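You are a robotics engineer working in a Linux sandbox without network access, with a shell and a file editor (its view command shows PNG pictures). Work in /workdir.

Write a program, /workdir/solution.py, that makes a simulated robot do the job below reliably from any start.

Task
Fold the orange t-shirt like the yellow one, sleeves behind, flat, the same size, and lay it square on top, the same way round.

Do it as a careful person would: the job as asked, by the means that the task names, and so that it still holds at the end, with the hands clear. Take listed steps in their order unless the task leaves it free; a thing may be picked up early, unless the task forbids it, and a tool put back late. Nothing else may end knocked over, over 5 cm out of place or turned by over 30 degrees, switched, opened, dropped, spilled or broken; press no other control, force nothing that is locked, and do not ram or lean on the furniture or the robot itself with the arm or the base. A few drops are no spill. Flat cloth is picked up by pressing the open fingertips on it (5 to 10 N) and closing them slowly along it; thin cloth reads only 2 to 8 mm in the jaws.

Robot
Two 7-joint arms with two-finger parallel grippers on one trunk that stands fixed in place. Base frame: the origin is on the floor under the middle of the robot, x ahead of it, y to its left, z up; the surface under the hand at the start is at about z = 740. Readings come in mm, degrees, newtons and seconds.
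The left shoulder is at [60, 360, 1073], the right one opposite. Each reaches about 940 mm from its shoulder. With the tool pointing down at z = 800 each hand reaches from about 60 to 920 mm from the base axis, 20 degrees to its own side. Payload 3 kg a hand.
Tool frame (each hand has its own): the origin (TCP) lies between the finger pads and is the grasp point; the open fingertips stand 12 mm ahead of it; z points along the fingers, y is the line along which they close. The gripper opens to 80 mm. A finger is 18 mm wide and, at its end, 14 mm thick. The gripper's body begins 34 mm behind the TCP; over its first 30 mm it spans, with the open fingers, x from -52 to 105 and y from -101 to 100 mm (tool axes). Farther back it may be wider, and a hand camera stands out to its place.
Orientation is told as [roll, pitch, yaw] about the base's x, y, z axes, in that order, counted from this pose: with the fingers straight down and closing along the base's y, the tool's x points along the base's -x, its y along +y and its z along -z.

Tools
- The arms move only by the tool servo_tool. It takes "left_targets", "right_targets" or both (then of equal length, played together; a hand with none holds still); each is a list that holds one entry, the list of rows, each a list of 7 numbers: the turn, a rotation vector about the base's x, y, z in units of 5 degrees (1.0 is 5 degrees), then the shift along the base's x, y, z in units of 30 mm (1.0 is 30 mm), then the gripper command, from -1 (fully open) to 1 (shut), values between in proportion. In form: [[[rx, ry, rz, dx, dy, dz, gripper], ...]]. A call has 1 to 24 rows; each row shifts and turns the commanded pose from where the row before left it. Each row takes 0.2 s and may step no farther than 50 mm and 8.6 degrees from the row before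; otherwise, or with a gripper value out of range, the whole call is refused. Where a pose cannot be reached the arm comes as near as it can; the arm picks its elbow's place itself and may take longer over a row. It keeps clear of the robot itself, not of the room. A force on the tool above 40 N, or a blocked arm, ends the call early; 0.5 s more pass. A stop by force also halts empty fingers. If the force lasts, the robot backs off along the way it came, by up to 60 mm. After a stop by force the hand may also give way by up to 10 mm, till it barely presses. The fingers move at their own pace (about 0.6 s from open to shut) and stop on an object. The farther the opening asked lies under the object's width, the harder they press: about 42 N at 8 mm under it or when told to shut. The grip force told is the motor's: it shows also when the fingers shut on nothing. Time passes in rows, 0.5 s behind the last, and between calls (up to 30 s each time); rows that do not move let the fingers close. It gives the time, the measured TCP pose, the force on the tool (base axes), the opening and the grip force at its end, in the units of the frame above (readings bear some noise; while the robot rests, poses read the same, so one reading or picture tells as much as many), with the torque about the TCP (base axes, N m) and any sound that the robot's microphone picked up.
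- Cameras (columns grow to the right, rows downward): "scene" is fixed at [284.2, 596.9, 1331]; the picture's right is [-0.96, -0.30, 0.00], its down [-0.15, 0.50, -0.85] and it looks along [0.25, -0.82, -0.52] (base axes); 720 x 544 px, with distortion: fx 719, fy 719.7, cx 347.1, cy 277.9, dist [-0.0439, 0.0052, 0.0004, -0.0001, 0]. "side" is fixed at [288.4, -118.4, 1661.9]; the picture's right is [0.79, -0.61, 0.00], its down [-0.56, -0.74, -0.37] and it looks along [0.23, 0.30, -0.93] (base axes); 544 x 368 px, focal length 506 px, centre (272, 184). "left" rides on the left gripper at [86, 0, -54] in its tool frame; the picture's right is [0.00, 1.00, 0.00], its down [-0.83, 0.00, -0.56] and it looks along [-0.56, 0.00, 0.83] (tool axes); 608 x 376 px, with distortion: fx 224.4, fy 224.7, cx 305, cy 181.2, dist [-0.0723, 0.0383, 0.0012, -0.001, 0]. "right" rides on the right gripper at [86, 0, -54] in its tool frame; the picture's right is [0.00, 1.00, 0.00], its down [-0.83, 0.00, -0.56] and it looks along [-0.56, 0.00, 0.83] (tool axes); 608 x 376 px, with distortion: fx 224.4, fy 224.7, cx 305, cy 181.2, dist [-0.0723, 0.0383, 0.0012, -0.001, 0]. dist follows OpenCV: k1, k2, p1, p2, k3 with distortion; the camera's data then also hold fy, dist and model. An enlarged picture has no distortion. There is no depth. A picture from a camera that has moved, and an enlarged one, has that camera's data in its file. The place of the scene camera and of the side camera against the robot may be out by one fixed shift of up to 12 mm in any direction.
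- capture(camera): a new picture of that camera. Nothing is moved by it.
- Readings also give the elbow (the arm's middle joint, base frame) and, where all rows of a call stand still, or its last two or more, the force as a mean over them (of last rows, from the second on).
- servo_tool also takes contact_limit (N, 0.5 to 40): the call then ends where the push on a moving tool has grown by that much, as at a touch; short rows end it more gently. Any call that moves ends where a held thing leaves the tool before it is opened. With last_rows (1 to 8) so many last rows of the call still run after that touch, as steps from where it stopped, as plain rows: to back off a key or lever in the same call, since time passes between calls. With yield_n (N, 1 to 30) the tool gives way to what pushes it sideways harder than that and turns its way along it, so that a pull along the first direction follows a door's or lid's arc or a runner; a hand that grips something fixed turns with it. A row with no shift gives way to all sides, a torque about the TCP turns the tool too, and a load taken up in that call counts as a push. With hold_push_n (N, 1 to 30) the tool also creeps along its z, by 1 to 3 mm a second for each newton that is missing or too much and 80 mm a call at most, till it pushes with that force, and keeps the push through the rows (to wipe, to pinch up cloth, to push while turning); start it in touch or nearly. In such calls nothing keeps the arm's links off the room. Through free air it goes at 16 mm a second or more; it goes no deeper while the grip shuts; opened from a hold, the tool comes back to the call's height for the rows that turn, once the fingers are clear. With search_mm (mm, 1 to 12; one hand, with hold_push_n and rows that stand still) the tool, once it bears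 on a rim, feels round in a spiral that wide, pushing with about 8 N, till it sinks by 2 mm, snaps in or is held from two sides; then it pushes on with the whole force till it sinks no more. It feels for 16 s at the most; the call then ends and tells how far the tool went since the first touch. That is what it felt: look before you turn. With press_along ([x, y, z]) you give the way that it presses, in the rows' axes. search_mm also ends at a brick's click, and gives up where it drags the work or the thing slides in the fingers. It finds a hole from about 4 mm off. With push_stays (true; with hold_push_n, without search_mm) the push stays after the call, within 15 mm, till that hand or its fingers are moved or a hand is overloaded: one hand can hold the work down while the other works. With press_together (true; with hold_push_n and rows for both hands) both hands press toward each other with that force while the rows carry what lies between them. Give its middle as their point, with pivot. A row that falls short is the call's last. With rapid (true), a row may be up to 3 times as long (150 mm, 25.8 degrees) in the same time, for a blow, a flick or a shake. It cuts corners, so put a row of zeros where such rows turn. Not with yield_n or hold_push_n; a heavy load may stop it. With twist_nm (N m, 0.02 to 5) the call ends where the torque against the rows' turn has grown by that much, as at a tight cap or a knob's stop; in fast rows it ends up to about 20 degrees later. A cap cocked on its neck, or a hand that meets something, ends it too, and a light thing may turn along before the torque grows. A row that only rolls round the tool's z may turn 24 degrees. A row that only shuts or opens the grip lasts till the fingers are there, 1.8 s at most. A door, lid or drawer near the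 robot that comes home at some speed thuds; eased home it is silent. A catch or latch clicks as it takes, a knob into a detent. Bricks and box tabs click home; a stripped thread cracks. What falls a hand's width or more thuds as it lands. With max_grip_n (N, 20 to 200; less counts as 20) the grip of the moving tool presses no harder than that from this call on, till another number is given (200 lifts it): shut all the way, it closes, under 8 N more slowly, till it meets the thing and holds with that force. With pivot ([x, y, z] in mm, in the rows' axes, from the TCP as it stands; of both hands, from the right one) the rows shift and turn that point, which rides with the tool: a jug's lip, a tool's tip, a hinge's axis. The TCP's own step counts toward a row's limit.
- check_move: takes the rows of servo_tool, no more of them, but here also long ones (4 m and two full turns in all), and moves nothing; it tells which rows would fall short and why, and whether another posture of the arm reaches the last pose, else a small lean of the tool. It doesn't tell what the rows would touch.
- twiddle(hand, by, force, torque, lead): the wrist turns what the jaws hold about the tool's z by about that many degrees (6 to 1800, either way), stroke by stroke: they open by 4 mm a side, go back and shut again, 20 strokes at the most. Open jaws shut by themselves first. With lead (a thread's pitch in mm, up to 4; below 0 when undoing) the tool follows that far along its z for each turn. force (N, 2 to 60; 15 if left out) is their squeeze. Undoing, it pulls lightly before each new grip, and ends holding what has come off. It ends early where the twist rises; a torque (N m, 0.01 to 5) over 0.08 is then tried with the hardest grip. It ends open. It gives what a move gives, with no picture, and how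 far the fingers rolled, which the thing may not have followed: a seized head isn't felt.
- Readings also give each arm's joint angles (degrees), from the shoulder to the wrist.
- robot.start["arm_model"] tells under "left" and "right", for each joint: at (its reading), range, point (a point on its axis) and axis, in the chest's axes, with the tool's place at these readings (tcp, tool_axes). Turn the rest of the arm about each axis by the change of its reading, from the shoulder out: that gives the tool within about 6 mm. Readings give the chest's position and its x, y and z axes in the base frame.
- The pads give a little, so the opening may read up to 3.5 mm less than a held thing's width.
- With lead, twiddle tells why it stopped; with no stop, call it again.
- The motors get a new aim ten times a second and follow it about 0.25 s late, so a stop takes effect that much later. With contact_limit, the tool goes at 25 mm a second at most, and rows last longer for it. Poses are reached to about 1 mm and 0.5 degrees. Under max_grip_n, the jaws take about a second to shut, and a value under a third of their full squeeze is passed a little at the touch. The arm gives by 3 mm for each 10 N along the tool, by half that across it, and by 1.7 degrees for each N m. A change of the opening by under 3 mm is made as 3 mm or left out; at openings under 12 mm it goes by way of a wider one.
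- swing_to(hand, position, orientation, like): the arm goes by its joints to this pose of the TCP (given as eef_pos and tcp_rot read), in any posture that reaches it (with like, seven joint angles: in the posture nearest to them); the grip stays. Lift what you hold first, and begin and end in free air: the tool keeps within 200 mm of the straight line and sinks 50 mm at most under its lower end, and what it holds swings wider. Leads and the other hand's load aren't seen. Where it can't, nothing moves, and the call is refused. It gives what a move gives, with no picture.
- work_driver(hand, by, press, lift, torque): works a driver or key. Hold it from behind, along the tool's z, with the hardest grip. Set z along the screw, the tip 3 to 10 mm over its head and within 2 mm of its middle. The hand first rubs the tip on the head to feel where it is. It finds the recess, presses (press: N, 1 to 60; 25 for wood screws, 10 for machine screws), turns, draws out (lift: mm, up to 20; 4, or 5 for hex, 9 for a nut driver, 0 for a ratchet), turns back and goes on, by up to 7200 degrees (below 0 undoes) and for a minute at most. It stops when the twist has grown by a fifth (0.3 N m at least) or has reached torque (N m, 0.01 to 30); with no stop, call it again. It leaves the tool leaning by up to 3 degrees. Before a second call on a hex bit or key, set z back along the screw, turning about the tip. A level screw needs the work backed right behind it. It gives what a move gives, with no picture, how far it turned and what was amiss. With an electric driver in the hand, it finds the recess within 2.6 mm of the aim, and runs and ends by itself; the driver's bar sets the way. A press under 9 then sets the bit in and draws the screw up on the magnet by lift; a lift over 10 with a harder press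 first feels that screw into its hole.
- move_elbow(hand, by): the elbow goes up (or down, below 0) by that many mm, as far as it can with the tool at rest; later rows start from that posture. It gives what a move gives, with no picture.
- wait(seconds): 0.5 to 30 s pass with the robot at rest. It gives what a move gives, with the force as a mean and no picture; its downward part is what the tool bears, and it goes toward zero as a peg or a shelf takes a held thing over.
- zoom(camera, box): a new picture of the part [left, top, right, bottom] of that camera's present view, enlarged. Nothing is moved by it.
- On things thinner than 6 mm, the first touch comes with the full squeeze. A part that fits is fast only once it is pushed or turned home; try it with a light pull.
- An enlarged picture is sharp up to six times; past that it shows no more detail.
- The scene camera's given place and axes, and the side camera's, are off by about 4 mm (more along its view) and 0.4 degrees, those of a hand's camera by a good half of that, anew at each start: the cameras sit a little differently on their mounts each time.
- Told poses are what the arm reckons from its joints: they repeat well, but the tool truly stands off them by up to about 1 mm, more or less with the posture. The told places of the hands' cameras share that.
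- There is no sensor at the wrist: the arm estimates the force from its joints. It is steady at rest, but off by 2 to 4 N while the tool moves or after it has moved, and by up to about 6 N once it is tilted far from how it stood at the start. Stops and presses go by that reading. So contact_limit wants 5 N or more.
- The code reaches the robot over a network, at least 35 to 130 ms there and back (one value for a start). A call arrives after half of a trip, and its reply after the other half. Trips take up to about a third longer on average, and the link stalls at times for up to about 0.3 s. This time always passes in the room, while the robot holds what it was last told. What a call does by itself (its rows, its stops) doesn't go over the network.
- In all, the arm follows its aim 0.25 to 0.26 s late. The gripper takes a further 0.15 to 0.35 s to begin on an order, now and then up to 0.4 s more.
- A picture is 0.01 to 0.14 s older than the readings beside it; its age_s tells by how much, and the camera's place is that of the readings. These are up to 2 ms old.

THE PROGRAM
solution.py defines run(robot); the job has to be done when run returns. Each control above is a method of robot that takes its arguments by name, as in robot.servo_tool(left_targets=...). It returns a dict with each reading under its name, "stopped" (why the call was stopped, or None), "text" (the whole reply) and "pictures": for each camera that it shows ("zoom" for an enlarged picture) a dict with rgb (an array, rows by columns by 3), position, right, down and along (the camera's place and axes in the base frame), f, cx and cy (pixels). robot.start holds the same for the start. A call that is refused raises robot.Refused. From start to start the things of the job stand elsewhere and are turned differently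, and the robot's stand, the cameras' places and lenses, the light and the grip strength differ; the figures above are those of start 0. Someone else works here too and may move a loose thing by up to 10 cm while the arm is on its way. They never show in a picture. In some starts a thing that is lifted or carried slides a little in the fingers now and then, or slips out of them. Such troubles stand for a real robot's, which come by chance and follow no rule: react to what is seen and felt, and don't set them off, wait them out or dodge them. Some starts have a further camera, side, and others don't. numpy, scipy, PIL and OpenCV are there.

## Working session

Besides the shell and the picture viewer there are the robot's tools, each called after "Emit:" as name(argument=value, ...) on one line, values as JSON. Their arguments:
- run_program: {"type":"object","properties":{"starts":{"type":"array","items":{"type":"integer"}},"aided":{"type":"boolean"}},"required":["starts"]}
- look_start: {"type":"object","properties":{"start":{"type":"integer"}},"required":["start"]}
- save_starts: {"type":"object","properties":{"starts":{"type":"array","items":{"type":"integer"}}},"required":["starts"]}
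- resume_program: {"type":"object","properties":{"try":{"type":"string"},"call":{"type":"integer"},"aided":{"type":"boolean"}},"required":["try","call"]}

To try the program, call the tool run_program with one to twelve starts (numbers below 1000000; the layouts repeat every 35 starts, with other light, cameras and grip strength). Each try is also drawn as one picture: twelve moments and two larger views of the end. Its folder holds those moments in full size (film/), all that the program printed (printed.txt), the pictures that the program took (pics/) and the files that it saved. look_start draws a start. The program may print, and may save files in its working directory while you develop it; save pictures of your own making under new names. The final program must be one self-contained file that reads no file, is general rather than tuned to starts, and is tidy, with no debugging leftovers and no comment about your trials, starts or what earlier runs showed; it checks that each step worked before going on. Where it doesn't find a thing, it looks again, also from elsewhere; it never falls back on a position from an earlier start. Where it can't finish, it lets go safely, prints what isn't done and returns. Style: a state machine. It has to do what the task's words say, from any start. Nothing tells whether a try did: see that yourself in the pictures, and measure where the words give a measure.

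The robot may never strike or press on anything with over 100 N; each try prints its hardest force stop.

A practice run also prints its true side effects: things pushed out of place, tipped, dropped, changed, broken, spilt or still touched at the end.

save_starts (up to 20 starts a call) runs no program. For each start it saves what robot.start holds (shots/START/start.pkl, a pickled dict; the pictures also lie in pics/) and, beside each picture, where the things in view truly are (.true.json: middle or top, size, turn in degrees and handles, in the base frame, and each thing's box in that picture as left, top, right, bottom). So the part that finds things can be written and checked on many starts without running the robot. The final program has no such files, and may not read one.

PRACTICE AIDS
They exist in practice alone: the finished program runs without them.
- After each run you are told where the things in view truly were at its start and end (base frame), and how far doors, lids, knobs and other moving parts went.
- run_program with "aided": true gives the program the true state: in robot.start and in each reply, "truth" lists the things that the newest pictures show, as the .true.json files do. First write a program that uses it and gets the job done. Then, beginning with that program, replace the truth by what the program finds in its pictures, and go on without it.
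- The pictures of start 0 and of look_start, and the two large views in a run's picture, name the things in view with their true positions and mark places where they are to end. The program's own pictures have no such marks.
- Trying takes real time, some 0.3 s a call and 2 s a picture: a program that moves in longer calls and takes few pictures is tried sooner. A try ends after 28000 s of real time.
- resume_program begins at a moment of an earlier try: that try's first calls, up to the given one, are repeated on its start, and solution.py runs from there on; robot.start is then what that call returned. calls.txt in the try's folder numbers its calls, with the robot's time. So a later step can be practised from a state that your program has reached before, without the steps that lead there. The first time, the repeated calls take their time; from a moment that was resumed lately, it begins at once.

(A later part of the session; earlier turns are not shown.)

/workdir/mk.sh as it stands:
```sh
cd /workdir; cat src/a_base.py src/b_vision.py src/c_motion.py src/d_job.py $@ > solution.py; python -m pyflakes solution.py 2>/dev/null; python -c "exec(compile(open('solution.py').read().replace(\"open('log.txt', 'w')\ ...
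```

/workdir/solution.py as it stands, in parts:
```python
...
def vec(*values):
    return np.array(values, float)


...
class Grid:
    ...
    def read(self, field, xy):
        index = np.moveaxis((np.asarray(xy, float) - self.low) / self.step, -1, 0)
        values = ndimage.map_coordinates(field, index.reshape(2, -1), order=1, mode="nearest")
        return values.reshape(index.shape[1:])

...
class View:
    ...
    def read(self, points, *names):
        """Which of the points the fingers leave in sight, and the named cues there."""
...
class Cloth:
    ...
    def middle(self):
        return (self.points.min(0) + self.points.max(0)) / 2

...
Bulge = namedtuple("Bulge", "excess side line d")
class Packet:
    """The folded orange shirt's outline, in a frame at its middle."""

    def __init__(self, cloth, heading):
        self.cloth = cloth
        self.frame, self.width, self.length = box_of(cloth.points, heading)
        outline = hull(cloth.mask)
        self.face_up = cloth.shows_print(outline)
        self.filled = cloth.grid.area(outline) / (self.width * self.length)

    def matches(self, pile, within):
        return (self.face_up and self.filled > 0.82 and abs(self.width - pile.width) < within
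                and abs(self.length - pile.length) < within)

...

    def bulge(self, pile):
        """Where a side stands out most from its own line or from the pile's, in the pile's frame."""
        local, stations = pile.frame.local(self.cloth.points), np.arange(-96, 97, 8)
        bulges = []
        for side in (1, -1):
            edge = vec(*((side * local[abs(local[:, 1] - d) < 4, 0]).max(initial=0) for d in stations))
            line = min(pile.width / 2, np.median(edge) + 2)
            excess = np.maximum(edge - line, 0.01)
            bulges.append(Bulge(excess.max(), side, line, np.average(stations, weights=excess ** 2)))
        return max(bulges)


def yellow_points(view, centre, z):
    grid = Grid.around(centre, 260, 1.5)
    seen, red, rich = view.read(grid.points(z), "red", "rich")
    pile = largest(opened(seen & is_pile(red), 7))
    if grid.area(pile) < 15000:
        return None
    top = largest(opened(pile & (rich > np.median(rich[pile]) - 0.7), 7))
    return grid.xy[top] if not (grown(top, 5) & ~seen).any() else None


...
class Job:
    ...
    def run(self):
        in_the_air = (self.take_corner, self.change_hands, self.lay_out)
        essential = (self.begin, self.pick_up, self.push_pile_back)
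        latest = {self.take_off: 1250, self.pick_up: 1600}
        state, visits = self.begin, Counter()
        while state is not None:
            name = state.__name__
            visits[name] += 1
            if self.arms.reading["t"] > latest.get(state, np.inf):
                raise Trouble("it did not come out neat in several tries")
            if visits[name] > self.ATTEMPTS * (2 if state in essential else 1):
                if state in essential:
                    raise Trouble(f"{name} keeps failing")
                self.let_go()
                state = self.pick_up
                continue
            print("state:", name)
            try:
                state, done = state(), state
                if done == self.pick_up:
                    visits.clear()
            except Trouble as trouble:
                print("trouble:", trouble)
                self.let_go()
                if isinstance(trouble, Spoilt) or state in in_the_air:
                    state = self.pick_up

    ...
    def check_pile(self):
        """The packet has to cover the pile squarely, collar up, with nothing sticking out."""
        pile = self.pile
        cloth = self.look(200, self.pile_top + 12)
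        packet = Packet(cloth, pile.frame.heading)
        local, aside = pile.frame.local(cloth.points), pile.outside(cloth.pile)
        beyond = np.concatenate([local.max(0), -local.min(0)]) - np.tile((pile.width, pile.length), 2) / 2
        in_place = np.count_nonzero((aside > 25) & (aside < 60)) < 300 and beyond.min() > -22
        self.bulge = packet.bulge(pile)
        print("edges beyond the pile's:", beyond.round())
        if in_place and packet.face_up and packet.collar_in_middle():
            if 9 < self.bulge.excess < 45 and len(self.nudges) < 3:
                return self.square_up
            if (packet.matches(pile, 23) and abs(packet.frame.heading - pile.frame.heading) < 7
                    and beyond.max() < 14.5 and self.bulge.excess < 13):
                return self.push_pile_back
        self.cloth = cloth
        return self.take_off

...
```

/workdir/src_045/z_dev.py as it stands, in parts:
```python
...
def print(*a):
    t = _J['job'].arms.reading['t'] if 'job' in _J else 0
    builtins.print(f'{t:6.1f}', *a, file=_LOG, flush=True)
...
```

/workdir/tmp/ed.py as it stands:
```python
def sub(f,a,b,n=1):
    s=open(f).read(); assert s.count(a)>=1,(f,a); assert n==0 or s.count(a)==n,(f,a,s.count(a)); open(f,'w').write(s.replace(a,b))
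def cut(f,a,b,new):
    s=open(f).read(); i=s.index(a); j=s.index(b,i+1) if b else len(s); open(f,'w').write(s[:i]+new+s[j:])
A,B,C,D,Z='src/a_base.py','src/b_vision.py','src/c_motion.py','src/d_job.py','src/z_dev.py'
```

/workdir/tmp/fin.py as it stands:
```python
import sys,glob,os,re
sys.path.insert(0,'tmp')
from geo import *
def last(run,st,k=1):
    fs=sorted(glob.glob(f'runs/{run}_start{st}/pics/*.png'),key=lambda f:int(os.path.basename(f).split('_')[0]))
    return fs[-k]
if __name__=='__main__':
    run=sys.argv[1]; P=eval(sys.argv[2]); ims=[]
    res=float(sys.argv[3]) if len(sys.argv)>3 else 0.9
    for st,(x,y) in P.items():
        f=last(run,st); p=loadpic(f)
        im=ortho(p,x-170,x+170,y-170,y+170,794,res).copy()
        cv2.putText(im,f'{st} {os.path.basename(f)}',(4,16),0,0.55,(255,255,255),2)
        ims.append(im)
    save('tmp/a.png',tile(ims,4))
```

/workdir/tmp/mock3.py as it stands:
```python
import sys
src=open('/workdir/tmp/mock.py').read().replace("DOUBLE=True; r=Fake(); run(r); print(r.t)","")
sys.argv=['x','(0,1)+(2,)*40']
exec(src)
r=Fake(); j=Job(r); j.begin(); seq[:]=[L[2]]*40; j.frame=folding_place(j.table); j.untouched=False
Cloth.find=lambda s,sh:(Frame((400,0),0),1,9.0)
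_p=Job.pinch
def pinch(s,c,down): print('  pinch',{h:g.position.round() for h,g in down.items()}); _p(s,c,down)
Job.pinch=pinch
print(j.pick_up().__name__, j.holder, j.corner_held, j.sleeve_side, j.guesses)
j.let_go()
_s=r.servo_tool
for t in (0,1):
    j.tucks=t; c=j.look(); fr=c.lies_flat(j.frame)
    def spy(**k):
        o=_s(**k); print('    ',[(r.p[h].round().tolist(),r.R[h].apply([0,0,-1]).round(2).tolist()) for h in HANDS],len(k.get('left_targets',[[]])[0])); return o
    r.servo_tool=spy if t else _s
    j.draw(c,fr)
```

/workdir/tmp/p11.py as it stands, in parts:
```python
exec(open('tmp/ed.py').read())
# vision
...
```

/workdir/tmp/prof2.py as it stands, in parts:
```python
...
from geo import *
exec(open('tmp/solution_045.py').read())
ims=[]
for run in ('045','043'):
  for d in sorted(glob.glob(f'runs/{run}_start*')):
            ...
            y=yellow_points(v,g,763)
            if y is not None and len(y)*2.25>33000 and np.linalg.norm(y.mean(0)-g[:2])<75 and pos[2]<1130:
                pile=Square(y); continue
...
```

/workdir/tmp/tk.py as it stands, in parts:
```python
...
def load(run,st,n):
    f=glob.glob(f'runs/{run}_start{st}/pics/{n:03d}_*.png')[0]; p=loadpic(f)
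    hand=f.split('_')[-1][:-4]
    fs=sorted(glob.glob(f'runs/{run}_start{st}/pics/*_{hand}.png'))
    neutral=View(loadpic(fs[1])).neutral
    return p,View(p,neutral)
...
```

```bash
cd /workdir && grep -n -A16 'def overlooking' src/c_motion.py; grep -n -A14 'def view' src/c_motion.py; python - <<'E'
import json,glob,os
for f in sorted(glob.glob('runs/045_start2513/pics/*.json'))[-12:]:
    p=json.load(open(f)); print(os.path.basename(f),p['position'],p['along'])
E
sed -i 's/ and np.linalg.norm(y.mean(0)-g\[:2\])<75 and pos\[2\]<1130:/ and np.linalg.norm(y.mean(0)-g[:2])<110 and pos[2]<1280:/' tmp/prof2.py; time python tmp/prof2.py
```

```text
61:def overlooking(hand, centre, radius, z):
62-    """The steepest pose in reach from which the hand's camera sees a level disc."""
63-    bearing = heading_of(vec(*centre) - shoulder_of(hand)[:2])
64-    for pitch in range(18, -25, -3):
65-        near, far = np.tan(np.radians(vec(-4, 45) - pitch))
66-        height = 2 * radius / (far - near)
67-        for yaw in (0, bearing / 2, bearing):
68-            rotation = rot(0, pitch, yaw)
69-            eye = vec(*(centre - height * (near + far) / 2 * direction(yaw)), z + height)
70-            goal = Goal(eye - rotation.apply(CAMERA), rotation, OPEN)
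71-            if overreach(hand, goal.position, rotation) == 0:
72-                return goal
73-    return goal
74-
75-
76-def watching(hand, hang):
77-    """Three poses round the hanging shirt from which the hand's camera sees its lower half."""
133:    def view(self, hand):
134-        picture = self.robot.capture(camera=hand)["pictures"][hand]
135-        view = View(picture, self.neutral.get(hand))
136-        self.neutral[hand] = view.neutral
137-        return view
138-
139-    def move(self, *legs, ease=False):
140-        """Runs through the legs; what a goal leaves out stays as it was."""
141-        hands = [hand for hand in HANDS if any(hand in leg.goals for leg in legs)]
142-        now = {hand: self.aim[hand] for hand in hands}
143-        path = []
144-        for leg in legs:
145-            end = {hand: self.complete(hand, leg.goals.get(hand, Goal()), now[hand])
146-                   for hand in hands}
147-            path += between(now, end, leg.step, leg.rows)
118_right.json [538.3, -175.5, 839.4] [0.0001, 0.863, -0.5052]
126_left.json [584.5, -1.4, 1161.1] [0.4701, 0.0011, -0.8826]
129_left.json [652.3, 334.7, 1195.4] [0.3751, 0.0015, -0.927]
137_left.json [588.6, 1.1, 1161.4] [0.4668, 0.0056, -0.8843]
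139_left.json [608.8, 273.7, 1205.8] [0.2774, 0.0043, -0.9607]
142_left.json [616.9, 154.8, 881.2] [0.0069, -0.6107, -0.7918]
143_right.json [616.9, -170.6, 846.1] [0.0047, 0.8708, -0.4917]
168_left.json [604.1, 271.1, 1232.9] [0.2847, 0.0038, -0.9586]
173_left.json [594.9, 269.5, 1233.5] [0.2826, 0.0037, -0.9592]
179_left.json [595.3, 270.2, 1233.4] [0.2796, 0.0022, -0.9601]
181_left.json [595.8, 268.9, 1234.1] [0.2785, 0.0017, -0.9604]
190_left.json [648.4, 338.3, 1224.0] [0.3796, 0.0056, -0.9251]
045 2513 0 square_up [-15.  -9.  13.   9.] [-11.  -9.  13.  10.] pile 187 short [22, 28] med [-18, -2] step [5, 14] bulge 13 collar 13 -4 0.9 -5 turn -2
045 2513 2 push_pile [-16.  -7.   9.   9.] [-11.  -8.   8.   9.] pile 187 short [22, 28] med [-17, -1] step [4, 14] bulge 8 collar 12 -3 0.7 -4 turn -2
045 3419 0 square_up [10. -0. 16. -3.] [10. -0. 15. -3.] pile 185 short [17, 18] med [-2, -2] step [7, 15] bulge 16 collar 10 5 1.7 1 turn -3
045 3419 3 push_pile [ 8. -0.  8. -3.] [ 9. -0.  8. -3.] pile 185 short [17, 16] med [-4, -3] step [7, 13] bulge 10 collar 8 7 1.5 0 turn -2
045 3724 0 square_up [ 7.  1.  3. -1.] [ 7.  2.  3. -1.] pile 191 short [14, 13] med [-6, -2] step [5, 5] bulge 10 collar -13 -11 1.7 0 turn 0
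045 3724 1 push_pile [ 1.  3.  3. -0.] [ 1.  2.  3. -1.] pile 191 short [14, 12] med [-7, -2] step [4, 5] bulge 6 collar -12 -13 2.0 0 turn 0
045 3752 0 square_up [-2.  3. -2.  1.] [-3.  3. -2.  1.] pile 192 short [24, 12] med [-18, -4] step [7, 5] bulge 13 collar -6 -3 2.6 0 turn 4
045 3752 2 take_off [-28.  -6.  24.   9.] [-27.  -5.  24.   9.] pile 192 short [40, -3] med [-36, 16] step [7, 7] bulge 24 collar -10 -36 2.3 -1 turn 0
045 3752 3 push_pile [ 6. -8.  5.  2.] [ 6. -8.  5.  2.] pile 186 short [3, 12] med [0, 1] step [5, 10] bulge 6 collar -14 -10 2.3 -3 turn 3
045 3938 0 square_up [ 4. -4. 29.  5.] [ 5. -6. 29.  5.] pile 188 short [10, 9] med [-3, 16] step [6, 11] bulge 29 collar 9 -2 2.1 1 turn 0
045 3938 3 take_off [ 5. -2. 15.  5.] [ 5. -2. 15.  5.] pile 188 short [10, 9] med [-1, 6] step [5, 7] bulge 15 collar 3 0 2.1 1 turn 2
045 3938 4 push_pile [-7.  2. -1. 10.] [-7.  2. -1. 10.] pile 189 short [12, 13] med [-10, -4] step [3, 5] bulge 1 collar 4 0 2.4 5 turn -1
045 4162 0 square_up [28. -7. 13.  5.] [28. -7. 13.  5.] pile 189 short [9, 18] med [21, -3] step [17, 9] bulge 28 collar -19 -13 2.8 0 turn -2
045 4162 3 take_off [20. -7. 17.  6.] [20. -7. 17.  6.] pile 189 short [13, 14] med [10, -1] step [17, 9] bulge 20 collar -19 -19 3.0 -2 turn -2
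045 4162 4 square_up [ 4.  5. 13.  3.] [ 2.  4. 13.  4.] pile 187 short [6, 31] med [-1, -2] step [3, 40] bulge 13 collar 20 15 1.3 0 turn 1
045 4162 7 push_pile [ 3.  4. 11.  4.] [ 2.  5. 11.  4.] pile 187 short [5, 31] med [0, -4] step [3, 38] bulge 13 collar 19 16 1.5 0 turn 1
045 4516 0 push_pile [-8.  6.  8. -4.] [-10.   4.   8.  -4.] pile 189 short [16, 94] med [-12, 0] step [4, 92] bulge 8 collar -7 -16 2.5 4 turn 0
045 5585 0 square_up [-1. -5. 18.  8.] [-2. -5. 17.  8.] pile 191 short [19, 12] med [-13, 4] step [5, 10] bulge 17 collar -7 -13 2.2 -2 turn 3
045 5585 3 take_off [-1. -5. 14.  8.] [-2. -4. 13.  8.] pile 191 short [18, 16] med [-11, 0] step [5, 9] bulge 13 collar -9 -13 2.3 1 turn 3
045 5585 4 square_up [-1. -4.  8.  6.] [-1. -4.  8.  6.] pile 191 short [13, 18] med [-10, -4] step [4, 9] bulge 10 collar -12 -15 2.0 1 turn 2
045 5585 5 push_pile [-1. -2.  4.  6.] [-1. -3.  4.  7.] pile 191 short [14, 16] med [-9, -3] step [4, 10] bulge 6 collar -14 -14 1.8 0 turn 3
045 6350 0 square_up [ 6.  2.  8. -1.] [ 6.  1.  6. -1.] pile 188 short [22, 20] med [0, -4] step [27, 7] bulge 8 collar -22 -24 2.5 -6 turn -3
045 6350 1 take_off [ 6.  1.  5. -1.] [ 5.  1.  4. -1.] pile 188 short [22, 20] med [0, -4] step [27, 7] bulge 6 collar -21 -24 1.8 -5 turn -3
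045 6350 2 square_up [11.  6. -6.  2.] [11.  5. -5.  2.] pile 188 short [9, 12] med [-3, -8] step [9, 3] bulge 12 collar -14 -1 1.8 1 turn 4
045 6350 4 push_pile [ 3.  7. -6.  1.] [ 3.  5. -5.  0.] pile 188 short [9, 10] med [-6, -7] step [6, 3] bulge 7 collar -10 -2 2.0 0 turn 3
045 9034 0 push_pile [-6. -2.  4. -1.] [-7. -1.  5. -0.] pile 190 short [13, 18] med [-9, -2] step [3, 9] bulge 5 collar 7 1 1.2 2 turn 0
043 1406 0 push_pile [-6.  5.  4.  4.] [-6.  5.  4.  4.] pile 191 short [15, 18] med [-12, -4] step [4, 20] bulge 6 collar -6 -11 2.1 -1 turn 0
043 1412 0 square_up [ 3. -4.  7. 10.] [ 3. -5.  7. 10.] pile 192 short [16, 15] med [-4, -4] step [6, 21] bulge 9 collar 2 5 0.6 -1 turn 3
043 1412 1 push_pile [ 4. -5.  5. 10.] [ 3. -5.  4. 10.] pile 192 short [15, 14] med [-4, -4] step [5, 18] bulge 6 collar 3 6 0.7 -1 turn 2
043 1414 0 push_pile [5. 5. 3. 4.] [5. 5. 3. 4.] pile 191 short [14, 11] med [-2, -7] step [8, 12] bulge 8 collar -8 0 3.0 -5 turn 5
043 1418 0 push_pile [  3.  10. -14.  -3.] [  3.  10. -14.  -3.] pile 190 short [8, 19] med [-3, -17] step [4, 5] bulge 4 collar 1 11 2.1 2 turn 2
043 1419 0 square_up [11.  3. -1. 17.] [10.  1. -1. 17.] pile 190 short [4, 14] med [3, -10] step [5, 9] bulge 10 collar 0 13 1.6 2 turn 5
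043 1419 1 take_off [ 5.  3.  1. 17.] [ 4.  3.  1. 17.] pile 190 short [5, 12] med [1, -9] step [4, 7] bulge 7 collar -2 9 1.5 3 turn 5
043 1419 2 take_off [13.  9.  1.  3.] [13.  9.  0.  3.] pile 189 short [7, 13] med [4, -8] step [7, 5] bulge 13 collar -21 -11 1.4 -4 turn 3
043 1419 3 square_up [12. 11.  6.  7.] [12. 11.  6.  7.] pile 189 short [8, 18] med [7, -1] step [13, 7] bulge 12 collar 0 -3 0.8 1 turn -4
043 1419 4 push_pile [ 7. 10.  8.  7.] [ 7. 11.  8.  7.] pile 189 short [10, 16] med [4, 1] step [16, 7] bulge 8 collar 1 -3 1.0 0 turn -3
043 1422 0 push_pile [-7.  1.  8. 10.] [-7.  2.  8. 10.] pile 191 short [10, 8] med [-8, -2] step [3, 9] bulge 8 collar 3 2 2.2 1 turn 3
043 1425 0 square_up [-4.  7. 12. -9.] [-4.  7. 12. -9.] pile 189 short [19, 11] med [-7, 2] step [10, 6] bulge 12 collar -12 -23 3.1 0 turn -3
043 1425 1 push_pile [-5.  8.  8. -8.] [-4.  7.  8. -9.] pile 189 short [20, 11] med [-7, 2] step [10, 7] bulge 8 collar -17 -24 2.5 0 turn -1Traceback (most recent call last):
  File "/workdir/tmp/prof2.py", line 36, in <module>
    if nxt[k]!='square_up' or k==0 or nxt[k-1]!='square_up':
       ~~~^^^
IndexError: list index out of range

real	0m29.675s
user	0m27.305s
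sys	0m2.563s
```

```bash
cd /workdir && cat > tmp/e46.py <<'E'
exec(open('tmp/ed.py').read())
sub(B,'''    """The folded orange shirt's outline, in a frame at its middle."""

''','''    """The folded orange shirt's outline, in a frame at its middle."""

    STATIONS = np.arange(-96, 97, 8)

''')
cut(B,'    def bulge(self, pile):','def yellow_points','''    def side_of(self, pile, side):
        """How far a side lies from the pile's middle line, station by station."""
        local = pile.frame.local(self.cloth.points)
        return vec(*((side * local[abs(local[:, 1] - d) < 4, 0]).max(initial=0) for d in self.STATIONS))

    def covers(self, pile):
        """Whether both sides follow the pile's without a step; a very wide gap is only the print."""
        for side in (1, -1):
            gaps = pile.width / 2 - self.side_of(pile, side)[2:-2]
            gaps = gaps[gaps < 55]
            if len(gaps) < 8 or gaps.max() > 24 or abs(gaps[3:] - gaps[:-3]).max() > 22:
                return False
        return True

    def bulge(self, pile):
        """Where a side stands out most from its own line or from the pile's, in the pile's frame."""
        bulges = []
        for side in (1, -1):
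            edge = self.side_of(pile, side)
            line = min(pile.width / 2, np.median(edge) + 2)
            excess = np.maximum(edge - line, 0.01)
            bulges.append(Bulge(excess.max(), side, line, np.average(self.STATIONS, weights=excess ** 2)))
        return max(bulges)


''')
cut(D,'            if 9 < self.bulge.excess < 45','        self.cloth = cloth\n        return self.take_off','''            flush = self.bulge.excess < 13
            if 9 < self.bulge.excess < 45 and len(self.nudges) < (3 if flush else 4):
                return self.square_up
            if (flush and beyond.max() < 14.5 and packet.matches(pile, 23) and packet.covers(pile)
                    and abs(packet.frame.heading - pile.frame.heading) < 7):
                return self.push_pile_back
''')
sub(D,'{self.take_off: 1250, self.pick_up: 1600}','{self.take_off: 920, self.pick_up: 1050}')
E
python tmp/e46.py && sh mk.sh && awk 'length>110' solution.py | wc -l
sed -e "s#tmp/solution_045.py#solution.py#" -e "s/for run in ('045','043')/for run in ('045',)/" -e "s/print(run,st,k,nxt\[k\]\[:9\],.*/print(run,st,k,nxt[k][:9],printed[k],'covers',pk.covers(pile),'bulge',round(pk.bulge(pile).excess),[(pile.width\/2-pk.side_of(pile,s)).round().astype(int).tolist() for s in (1,-1)] if st==4516 else '')/" tmp/prof2.py > tmp/prof3.py; python tmp/prof3.py
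```

```text
0
045 2513 0 square_up [-15.  -9.  13.   9.] covers False bulge 13 
045 2513 2 push_pile [-16.  -7.   9.   9.] covers False bulge 8 
045 3419 0 square_up [10. -0. 16. -3.] covers True bulge 16 
045 3419 3 push_pile [ 8. -0.  8. -3.] covers True bulge 10 
045 3724 0 square_up [ 7.  1.  3. -1.] covers True bulge 10 
045 3724 1 push_pile [ 1.  3.  3. -0.] covers True bulge 6 
045 3752 0 square_up [-2.  3. -2.  1.] covers True bulge 13 
045 3752 2 take_off [-28.  -6.  24.   9.] covers False bulge 24 
045 3752 3 push_pile [ 6. -8.  5.  2.] covers True bulge 6 
045 3938 0 square_up [ 4. -4. 29.  5.] covers True bulge 29 
045 3938 3 take_off [ 5. -2. 15.  5.] covers True bulge 15 
045 3938 4 push_pile [-7.  2. -1. 10.] covers True bulge 1 
045 4162 0 square_up [28. -7. 13.  5.] covers True bulge 28 
045 4162 3 take_off [20. -7. 17.  6.] covers True bulge 20 
045 4162 4 square_up [ 4.  5. 13.  3.] covers False bulge 13 
045 4162 7 push_pile [ 3.  4. 11.  4.] covers False bulge 13 
045 4516 0 push_pile [-8.  6.  8. -4.] covers True bulge 8 [[18, 18, 16, 14, 12, 12, 12, 10, 10, 10, 10, 10, 10, 10, 10, 10, 10, 10, 12, 12, 12, 12, 12, 12, 12], [20, 14, 8, 8, 8, 6, 4, 94, 4, 2, 2, 0, 0, -2, -2, 0, 0, -2, -6, -6, -8, -8, -8, -8, -8]]
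045 5585 0 square_up [-1. -5. 18.  8.] covers True bulge 17 
045 5585 3 take_off [-1. -5. 14.  8.] covers True bulge 13 
045 5585 4 square_up [-1. -4.  8.  6.] covers True bulge 10 
045 5585 5 push_pile [-1. -2.  4.  6.] covers True bulge 6 
045 6350 0 square_up [ 6.  2.  8. -1.] covers False bulge 8 
045 6350 1 take_off [ 6.  1.  5. -1.] covers False bulge 6 
045 6350 2 square_up [11.  6. -6.  2.] covers True bulge 12 
045 6350 4 push_pile [ 3.  7. -6.  1.] covers True bulge 7 
045 9034 0 push_pile [-6. -2.  4. -1.] covers True bulge 5 
```

View /workdir/tmp/a.png

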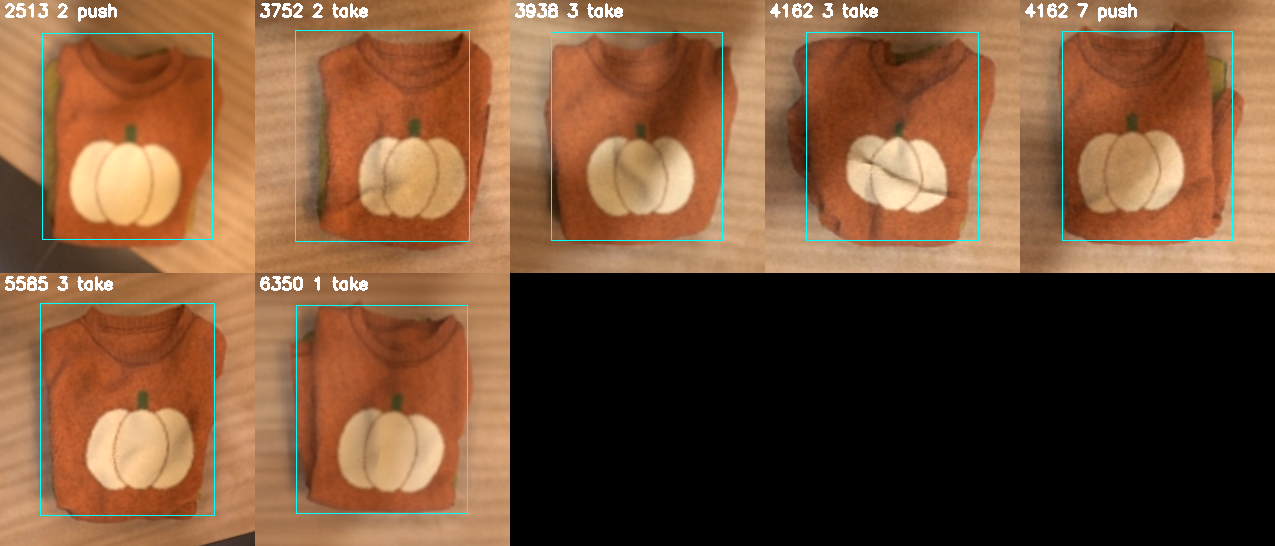

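```bash
cd /workdir && (timeout 60 python tmp/mock3.py 2>&1 | tail -5); diff tmp/solution_045.py solution.py; cp solution.py tmp/solution_046.py; rm -rf src_046; cp -r src src_046; python - <<'E'
import random,glob
used={int(d.split('start')[1]) for d in glob.glob('runs/*_start*') if d.split('start')[1].isdigit()}
random.seed()
L=random.sample([0,2,3,5,8,9,10,11,13,16,17,21,23,26,27,31],10)
S=[35*random.randint(300,900)+l for l in L]; print(L,S,used&set(S))
E
```

```text
     [([457.0, 257.0, 752.0], [0.0, -0.0, -1.0]), ([439.0, -35.0, 752.0], [-0.0, -0.0, -1.0])] 5
     [([457.0, 257.0, 752.0], [0.0, -0.0, -1.0]), ([439.0, -35.0, 752.0], [-0.0, -0.0, -1.0])] 1
     [([851.0, 168.0, 1190.0], [0.43, -0.1, -0.9]), ([825.0, -127.0, 1190.0], [0.36, 0.11, -0.93])] 19
     [([484.0, 200.0, 768.0], [-0.34, 0.03, -0.94]), ([458.0, -94.0, 768.0], [-0.34, 0.03, -0.94])] 15
     [([484.0, 200.0, 858.0], [-0.34, 0.03, -0.94]), ([458.0, -94.0, 858.0], [-0.34, 0.03, -0.94])] 2
394a395,396
>     STATIONS = np.arange(-96, 97, 8)
> 
413a416,429
>     def side_of(self, pile, side):
>         """How far a side lies from the pile's middle line, station by station."""
>         local = pile.frame.local(self.cloth.points)
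>         return vec(*((side * local[abs(local[:, 1] - d) < 4, 0]).max(initial=0) for d in self.STATIONS))
> 
>     def covers(self, pile):
>         """Whether both sides follow the pile's without a step; a very wide gap is only the print."""
>         for side in (1, -1):
>             gaps = pile.width / 2 - self.side_of(pile, side)[2:-2]
>             gaps = gaps[gaps < 55]
>             if len(gaps) < 8 or gaps.max() > 24 or abs(gaps[3:] - gaps[:-3]).max() > 22:
>                 return False
>         return True
> 
416d431
<         local, stations = pile.frame.local(self.cloth.points), np.arange(-96, 97, 8)
419c434
<             edge = vec(*((side * local[abs(local[:, 1] - d) < 4, 0]).max(initial=0) for d in stations))
---
>             edge = self.side_of(pile, side)
422c437
<             bulges.append(Bulge(excess.max(), side, line, np.average(stations, weights=excess ** 2)))
---
>             bulges.append(Bulge(excess.max(), side, line, np.average(self.STATIONS, weights=excess ** 2)))
834c849
<         latest = {self.take_off: 1250, self.pick_up: 1600}
---
>         latest = {self.take_off: 920, self.pick_up: 1050}
1411c1426,1427
<             if 9 < self.bulge.excess < 45 and len(self.nudges) < 3:
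---
>             flush = self.bulge.excess < 13
>             if 9 < self.bulge.excess < 45 and len(self.nudges) < (3 if flush else 4):
1413,1414c1429,1430
<             if (packet.matches(pile, 23) and abs(packet.frame.heading - pile.frame.heading) < 7
<                     and beyond.max() < 14.5 and self.bulge.excess < 13):
---
>             if (flush and beyond.max() < 14.5 and packet.matches(pile, 23) and packet.covers(pile)
>                     and abs(packet.frame.heading - pile.frame.heading) < 7):
[5, 31, 3, 8, 2, 21, 27, 0, 11, 9] [10750, 24286, 26568, 22653, 12742, 12726, 15252, 30275, 20766, 23389] set()
```

Emit:
run_program(starts=[10750,24286,26568,22653,12742,12726,15252,30275,20766,23389], aided=false)

```text
start 10750: the program ran to its end; ended at 235 s after 128 calls; force stops 1, the hardest at 40 N; side effects: none; picture: runs/046_start10750/film.png
truly, at the start (base frame, mm): orange t-shirt middle [394.0, 129.0, 768.0], its own corners (two of the hem, then the upper outer ends) [[395.0, 172.0, 742.0], [385.0, 103.0, 741.0], [460.0, 153.0, 751.0], [422.0, 203.0, 741.0]], the middle of its top edge [427.0, 186.0, 754.0], 19% lying open; folded yellow t-shirt middle [467.0, 397.0, 771.0], turned -90.0 degrees; folded green t-shirt middle [478.0, 389.0, 750.0], turned -92.0 degrees; washing basket middle [895.0, 45.0, 780.0], turned -90.0 degrees
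truly, at the end (base frame, mm): orange t-shirt middle [464.0, 395.0, 797.0], its own corners (two of the hem, then the upper outer ends) [[503.0, 409.0, 784.0], [505.0, 359.0, 792.0], [486.0, 403.0, 804.0], [513.0, 431.0, 786.0]], the middle of its top edge [587.0, 387.0, 771.0], 27% lying open; folded yellow t-shirt middle [467.0, 398.0, 771.0], turned -90.0 degrees; folded green t-shirt middle [478.0, 389.0, 750.0], turned -92.0 degrees
state: begin
state: pick_up
state: take_corner
state: lay_out
state: draw_flat
state: check_flat
state: fold_sides
state: turn_over
state: carry
state: smooth
state: check_pile
edges beyond the pile's: [ -7.   8.  10. -15.]
state: square_up
state: check_pile
edges beyond the pile's: [ -6.   9.   9. -14.]
state: push_pile_back
The orange t-shirt lies folded on the pile.

start 24286: the program ran to its end; ended at 232 s after 125 calls; force stops 3, the hardest at 40 N; side effects: none; picture: runs/046_start24286/film.png
truly, at the start (base frame, mm): orange t-shirt middle [386.0, -110.0, 768.0], its own corners (two of the hem, then the upper outer ends) [[396.0, -68.0, 742.0], [372.0, -134.0, 741.0], [455.0, -99.0, 751.0], [428.0, -43.0, 741.0]], the middle of its top edge [429.0, -61.0, 754.0], 19% lying open; folded yellow t-shirt middle [413.0, 328.0, 771.0], turned -97.0 degrees; folded green t-shirt middle [422.0, 313.0, 750.0], turned -100.0 degrees
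truly, at the end (base frame, mm): orange t-shirt middle [401.0, 332.0, 798.0], its own corners (two of the hem, then the upper outer ends) [[476.0, 366.0, 786.0], [467.0, 293.0, 789.0], [409.0, 295.0, 799.0], [448.0, 401.0, 801.0]], the middle of its top edge [505.0, 314.0, 783.0], 26% lying open; folded yellow t-shirt middle [413.0, 328.0, 771.0], turned -97.0 degrees; folded green t-shirt middle [422.0, 313.0, 750.0], turned -100.0 degrees
state: begin
state: pick_up
state: take_corner
state: lay_out
state: draw_flat
state: check_flat
state: fold_sides
state: turn_over
state: carry
state: smooth
state: check_pile
edges beyond the pile's: [  3. -11.  -7.   1.]
state: push_pile_back
The orange t-shirt lies folded on the pile.

start 26568: the program ran to its end; ended at 517 s after 278 calls; force stops 0; side effects: none; picture: runs/046_start26568/film.png
truly, at the start (base frame, mm): orange t-shirt middle [596.0, -68.0, 768.0], its own corners (two of the hem, then the upper outer ends) [[592.0, -25.0, 742.0], [590.0, -96.0, 741.0], [658.0, -37.0, 751.0], [616.0, 8.0, 741.0]], the middle of its top edge [622.0, -9.0, 754.0], 20% lying open; folded yellow t-shirt middle [627.0, 254.0, 771.0], turned -110.0 degrees; folded green t-shirt middle [633.0, 246.0, 750.0], turned -112.0 degrees
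truly, at the end (base frame, mm): orange t-shirt middle [623.0, 250.0, 796.0], its own corners (two of the hem, then the upper outer ends) [[699.0, 262.0, 783.0], [678.0, 197.0, 783.0], [625.0, 182.0, 795.0], [664.0, 285.0, 797.0]], the middle of its top edge [716.0, 197.0, 783.0], 26% lying open; folded yellow t-shirt middle [627.0, 254.0, 771.0], turned -110.0 degrees; folded green t-shirt middle [633.0, 246.0, 750.0], turned -112.0 degrees
state: begin
state: pick_up
state: take_corner
state: lay_out
state: draw_flat
state: check_flat
state: fold_sides
state: turn_over
state: carry
trouble: there is no cloth in the fingers
state: carry
state: smooth
state: check_pile
edges beyond the pile's: [-8.  8. 24. -9.]
state: take_off
state: take_corner
state: change_hands
state: take_corner
state: lay_out
state: pick_up
state: take_corner
state: lay_out
state: draw_flat
state: check_flat
state: fold_sides
state: turn_over
state: carry
state: smooth
state: check_pile
edges beyond the pile's: [-5. -1.  4. -6.]
state: push_pile_back
The orange t-shirt lies folded on the pile.

start 22653: the program ran to its end; ended at 235 s after 123 calls; force stops 1, the hardest at 40 N; side effects: none; picture: runs/046_start22653/film.png
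truly, at the start (base frame, mm): orange t-shirt middle [485.0, 56.0, 768.0], its own corners (two of the hem, then the upper outer ends) [[480.0, 99.0, 742.0], [480.0, 28.0, 741.0], [547.0, 88.0, 751.0], [503.0, 133.0, 741.0]], the middle of its top edge [510.0, 116.0, 754.0], 20% lying open; folded yellow t-shirt middle [429.0, 457.0, 771.0], turned -89.0 degrees; folded green t-shirt middle [440.0, 449.0, 750.0], turned -91.0 degrees
truly, at the end (base frame, mm): orange t-shirt middle [423.0, 452.0, 796.0], its own corners (two of the hem, then the upper outer ends) [[488.0, 483.0, 785.0], [475.0, 432.0, 787.0], [454.0, 400.0, 792.0], [472.0, 509.0, 792.0]], the middle of its top edge [546.0, 443.0, 783.0], 27% lying open; folded yellow t-shirt middle [430.0, 457.0, 771.0], turned -89.0 degrees; folded green t-shirt middle [440.0, 449.0, 750.0], turned -91.0 degrees
state: begin
state: pick_up
state: take_corner
state: lay_out
state: draw_flat
state: check_flat
state: fold_sides
state: turn_over
state: carry
state: smooth
state: check_pile
edges beyond the pile's: [-10.   2.   8.   0.]
state: push_pile_back
The orange t-shirt lies folded on the pile.

start 12742: the program ran to its end; ended at 321 s after 181 calls; force stops 0; side effects: none; picture: runs/046_start12742/film.png
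truly, at the start (base frame, mm): orange t-shirt middle [580.0, -239.0, 768.0], its own corners (two of the hem, then the upper outer ends) [[594.0, -198.0, 742.0], [563.0, -261.0, 741.0], [649.0, -236.0, 751.0], [629.0, -177.0, 741.0]], the middle of its top edge [628.0, -195.0, 754.0], 19% lying open; folded yellow t-shirt middle [566.0, 64.0, 771.0], turned -100.0 degrees; folded green t-shirt middle [575.0, 50.0, 750.0], turned -103.0 degrees
truly, at the end (base frame, mm): orange t-shirt middle [551.0, 63.0, 796.0], its own corners (two of the hem, then the upper outer ends) [[634.0, 124.0, 790.0], [576.0, -8.0, 783.0], [557.0, -16.0, 799.0], [623.0, 117.0, 790.0]], the middle of its top edge [662.0, 27.0, 783.0], 30% lying open; folded yellow t-shirt middle [565.0, 63.0, 771.0], turned -102.0 degrees; folded green t-shirt middle [574.0, 50.0, 750.0], turned -103.0 degrees
state: begin
state: pick_up
state: take_corner
state: lay_out
state: draw_flat
state: check_flat
state: fold_sides
state: turn_over
state: carry
trouble: there is no cloth in the fingers
state: carry
trouble: there is no cloth in the fingers
state: carry
trouble: there is no cloth in the fingers
state: carry
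state: smooth
state: check_pile
edges beyond the pile's: [15. -1. 14. -4.]
state: square_up
state: check_pile
edges beyond the pile's: [12. -1. 14. -4.]
state: square_up
state: check_pile
edges beyond the pile's: [20.  2.  6. -2.]
state: square_up
state: check_pile
edges beyond the pile's: [ 9.  2. 10.  1.]
state: push_pile_back
The orange t-shirt lies folded on the pile.

start 12726: the program ran to its end; ended at 240 s after 124 calls; force stops 2, the hardest at 40 N; side effects: none; picture: runs/046_start12726/film.png
truly, at the start (base frame, mm): orange t-shirt middle [362.0, 26.0, 768.0], its own corners (two of the hem, then the upper outer ends) [[370.0, 69.0, 742.0], [349.0, 2.0, 741.0], [431.0, 39.0, 751.0], [402.0, 94.0, 741.0]], the middle of its top edge [404.0, 76.0, 754.0], 19% lying open; folded yellow t-shirt middle [405.0, 326.0, 771.0], turned -62.0 degrees; folded green t-shirt middle [418.0, 321.0, 750.0], turned -65.0 degrees; washing basket middle [895.0, -55.0, 780.0], turned -90.0 degrees
truly, at the end (base frame, mm): orange t-shirt middle [402.0, 322.0, 796.0], its own corners (two of the hem, then the upper outer ends) [[410.0, 434.0, 782.0], [464.0, 340.0, 783.0], [449.0, 329.0, 790.0], [418.0, 366.0, 787.0]], the middle of its top edge [498.0, 387.0, 783.0], 27% lying open; folded yellow t-shirt middle [405.0, 326.0, 771.0], turned -62.0 degrees
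state: begin
state: pick_up
state: take_corner
state: lay_out
state: draw_flat
state: check_flat
state: fold_sides
state: turn_over
state: carry
state: smooth
state: check_pile
edges beyond the pile's: [ 6.  1.  2. -3.]
state: push_pile_back
The orange t-shirt lies folded on the pile.

start 15252: the program ran to its end; ended at 250 s after 135 calls; force stops 1, the hardest at 40 N; side effects: none; picture: runs/046_start15252/film.png
truly, at the start (base frame, mm): orange t-shirt middle [470.0, -13.0, 768.0], its own corners (two of the hem, then the upper outer ends) [[472.0, 30.0, 742.0], [461.0, -39.0, 741.0], [536.0, 10.0, 751.0], [499.0, 61.0, 741.0]], the middle of its top edge [504.0, 43.0, 754.0], 19% lying open; folded yellow t-shirt middle [497.0, 427.0, 771.0], turned -59.0 degrees; folded green t-shirt middle [509.0, 423.0, 750.0], turned -61.0 degrees
truly, at the end (base frame, mm): orange t-shirt middle [463.0, 409.0, 796.0], its own corners (two of the hem, then the upper outer ends) [[503.0, 500.0, 790.0], [548.0, 390.0, 795.0], [487.0, 397.0, 792.0], [465.0, 433.0, 794.0]], the middle of its top edge [556.0, 483.0, 783.0], 29% lying open; folded yellow t-shirt middle [473.0, 411.0, 771.0], turned -58.0 degrees; folded green t-shirt middle [484.0, 408.0, 750.0], turned -60.0 degrees
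state: begin
state: pick_up
state: take_corner
state: lay_out
state: draw_flat
state: check_flat
state: fold_sides
state: turn_over
state: carry
state: draw_pile_near
state: carry
state: smooth
state: check_pile
edges beyond the pile's: [10.  2.  1.  4.]
state: square_up
state: check_pile
edges beyond the pile's: [ 4. -1.  5.  6.]
state: push_pile_back
The orange t-shirt lies folded on the pile.

start 30275: the program ran to its end; ended at 263 s after 145 calls; force stops 0; side effects: none; picture: runs/046_start30275/film.png
truly, at the start (base frame, mm): orange t-shirt middle [540.0, 55.0, 768.0], its own corners (two of the hem, then the upper outer ends) [[545.0, 98.0, 742.0], [528.0, 29.0, 741.0], [608.0, 72.0, 751.0], [575.0, 125.0, 741.0]], the middle of its top edge [578.0, 108.0, 754.0], 19% lying open; folded yellow t-shirt middle [542.0, 304.0, 771.0], turned -78.0 degrees; folded green t-shirt middle [555.0, 305.0, 750.0], turned -81.0 degrees
truly, at the end (base frame, mm): orange t-shirt middle [532.0, 300.0, 797.0], its own corners (two of the hem, then the upper outer ends) [[601.0, 330.0, 787.0], [600.0, 291.0, 783.0], [560.0, 288.0, 799.0], [538.0, 347.0, 791.0]], the middle of its top edge [633.0, 336.0, 783.0], 27% lying open; folded yellow t-shirt middle [542.0, 304.0, 771.0], turned -78.0 degrees; folded green t-shirt middle [555.0, 305.0, 750.0], turned -81.0 degrees
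state: begin
state: pick_up
state: take_corner
state: lay_out
state: draw_flat
state: check_flat
state: fold_sides
state: turn_over
state: carry
state: smooth
state: check_pile
edges beyond the pile's: [12. -3.  1.  2.]
state: square_up
state: check_pile
edges beyond the pile's: [ 9. -6.  0.  2.]
state: square_up
state: check_pile
edges beyond the pile's: [ 9. -6.  1.  3.]
state: square_up
state: check_pile
edges beyond the pile's: [ 5. -6.  1.  3.]
state: push_pile_back
The orange t-shirt lies folded on the pile.

start 20766: the program ran to its end; ended at 230 s after 123 calls; force stops 1, the hardest at 40 N; side effects: none; picture: runs/046_start20766/film.png
truly, at the start (base frame, mm): orange t-shirt middle [506.0, -15.0, 768.0], its own corners (two of the hem, then the upper outer ends) [[502.0, 28.0, 742.0], [499.0, -42.0, 741.0], [568.0, 15.0, 751.0], [526.0, 61.0, 741.0]], the middle of its top edge [533.0, 44.0, 754.0], 19% lying open; folded yellow t-shirt middle [494.0, 291.0, 771.0], turned -79.0 degrees; folded green t-shirt middle [508.0, 292.0, 750.0], turned -82.0 degrees
truly, at the end (base frame, mm): orange t-shirt middle [485.0, 291.0, 796.0], its own corners (two of the hem, then the upper outer ends) [[554.0, 326.0, 790.0], [562.0, 273.0, 788.0], [501.0, 246.0, 797.0], [508.0, 342.0, 790.0]], the middle of its top edge [601.0, 319.0, 783.0], 28% lying open; folded yellow t-shirt middle [494.0, 291.0, 771.0], turned -79.0 degrees; folded green t-shirt middle [508.0, 292.0, 750.0], turned -82.0 degrees
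state: begin
state: pick_up
state: take_corner
state: lay_out
state: draw_flat
state: check_flat
state: fold_sides
state: turn_over
state: carry
state: smooth
state: check_pile
edges beyond the pile's: [ 6.  4. -2.  0.]
state: push_pile_back
The orange t-shirt lies folded on the pile.

start 23389: the program ran to its end; ended at 246 s after 125 calls; force stops 1, the hardest at 40 N; side effects: none; picture: runs/046_start23389/film.png
truly, at the start (base frame, mm): orange t-shirt middle [369.0, 9.0, 768.0], its own corners (two of the hem, then the upper outer ends) [[375.0, 52.0, 742.0], [356.0, -16.0, 741.0], [437.0, 24.0, 751.0], [406.0, 79.0, 741.0]], the middle of its top edge [408.0, 61.0, 754.0], 19% lying open; folded yellow t-shirt middle [457.0, 344.0, 771.0], turned -63.0 degrees; folded green t-shirt middle [469.0, 339.0, 750.0], turned -66.0 degrees; washing basket middle [895.0, -5.0, 780.0], turned -90.0 degrees
truly, at the end (base frame, mm): orange t-shirt middle [445.0, 341.0, 797.0], its own corners (two of the hem, then the upper outer ends) [[494.0, 401.0, 787.0], [521.0, 347.0, 783.0], [487.0, 321.0, 792.0], [427.0, 393.0, 790.0]], the middle of its top edge [545.0, 387.0, 783.0], 26% lying open; folded yellow t-shirt middle [457.0, 344.0, 771.0], turned -63.0 degrees; folded green t-shirt middle [469.0, 339.0, 750.0], turned -66.0 degrees
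state: begin
state: pick_up
state: take_corner
state: lay_out
state: draw_flat
state: check_flat
state: fold_sides
state: turn_over
state: carry
state: smooth
state: check_pile
edges beyond the pile's: [-1. -3. -9.  5.]
state: push_pile_back
The orange t-shirt lies folded on the pile.
```

```bash
cd /workdir && sed -i 's#solution_045#solution_046#' tmp/fin2.py && python tmp/fin2.py 046 "{10750:(467,398,-90),24286:(413,328,-97),26568:(627,254,-110),22653:(430,457,-89),12742:(565,63,-102),12726:(405,326,-62),15252:(473,411,-58),30275:(542,304,-78),20766:(494,291,-79),23389:(457,344,-63)}"
```

```text
10750 size 194 222 turn 0.0 L,far,R,near [ -8.   8.  14. -14.] collar u 1
24286 size 185 218 turn -1.8 L,far,R,near [  3. -11.  -7.   2.] collar u -10
26568 size 185 218 turn -1.6 L,far,R,near [-10.   2.   7. -11.] collar u -17
22653 size 182 235 turn -4.8 L,far,R,near [-10.   5.   9.  -3.] collar u 1
12742 size 210 226 turn -1.7 L,far,R,near [ 9.  1. 10. -1.] collar u -11
12726 size 196 228 turn -1.4 L,far,R,near [ 1.  5.  7. -6.] collar u 10
15252 size 200 234 turn 1.7 L,far,R,near [7. 3. 4. 4.] collar u 18
30275 size 194 225 turn 4.6 L,far,R,near [ 3. -8.  3.  5.] collar u 12
20766 size 192 231 turn 3.5 L,far,R,near [ 4.  7.  1. -3.] collar u 0
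23389 size 182 226 turn 4.0 L,far,R,near [-4. -3. -4.  6.] collar u -9
```

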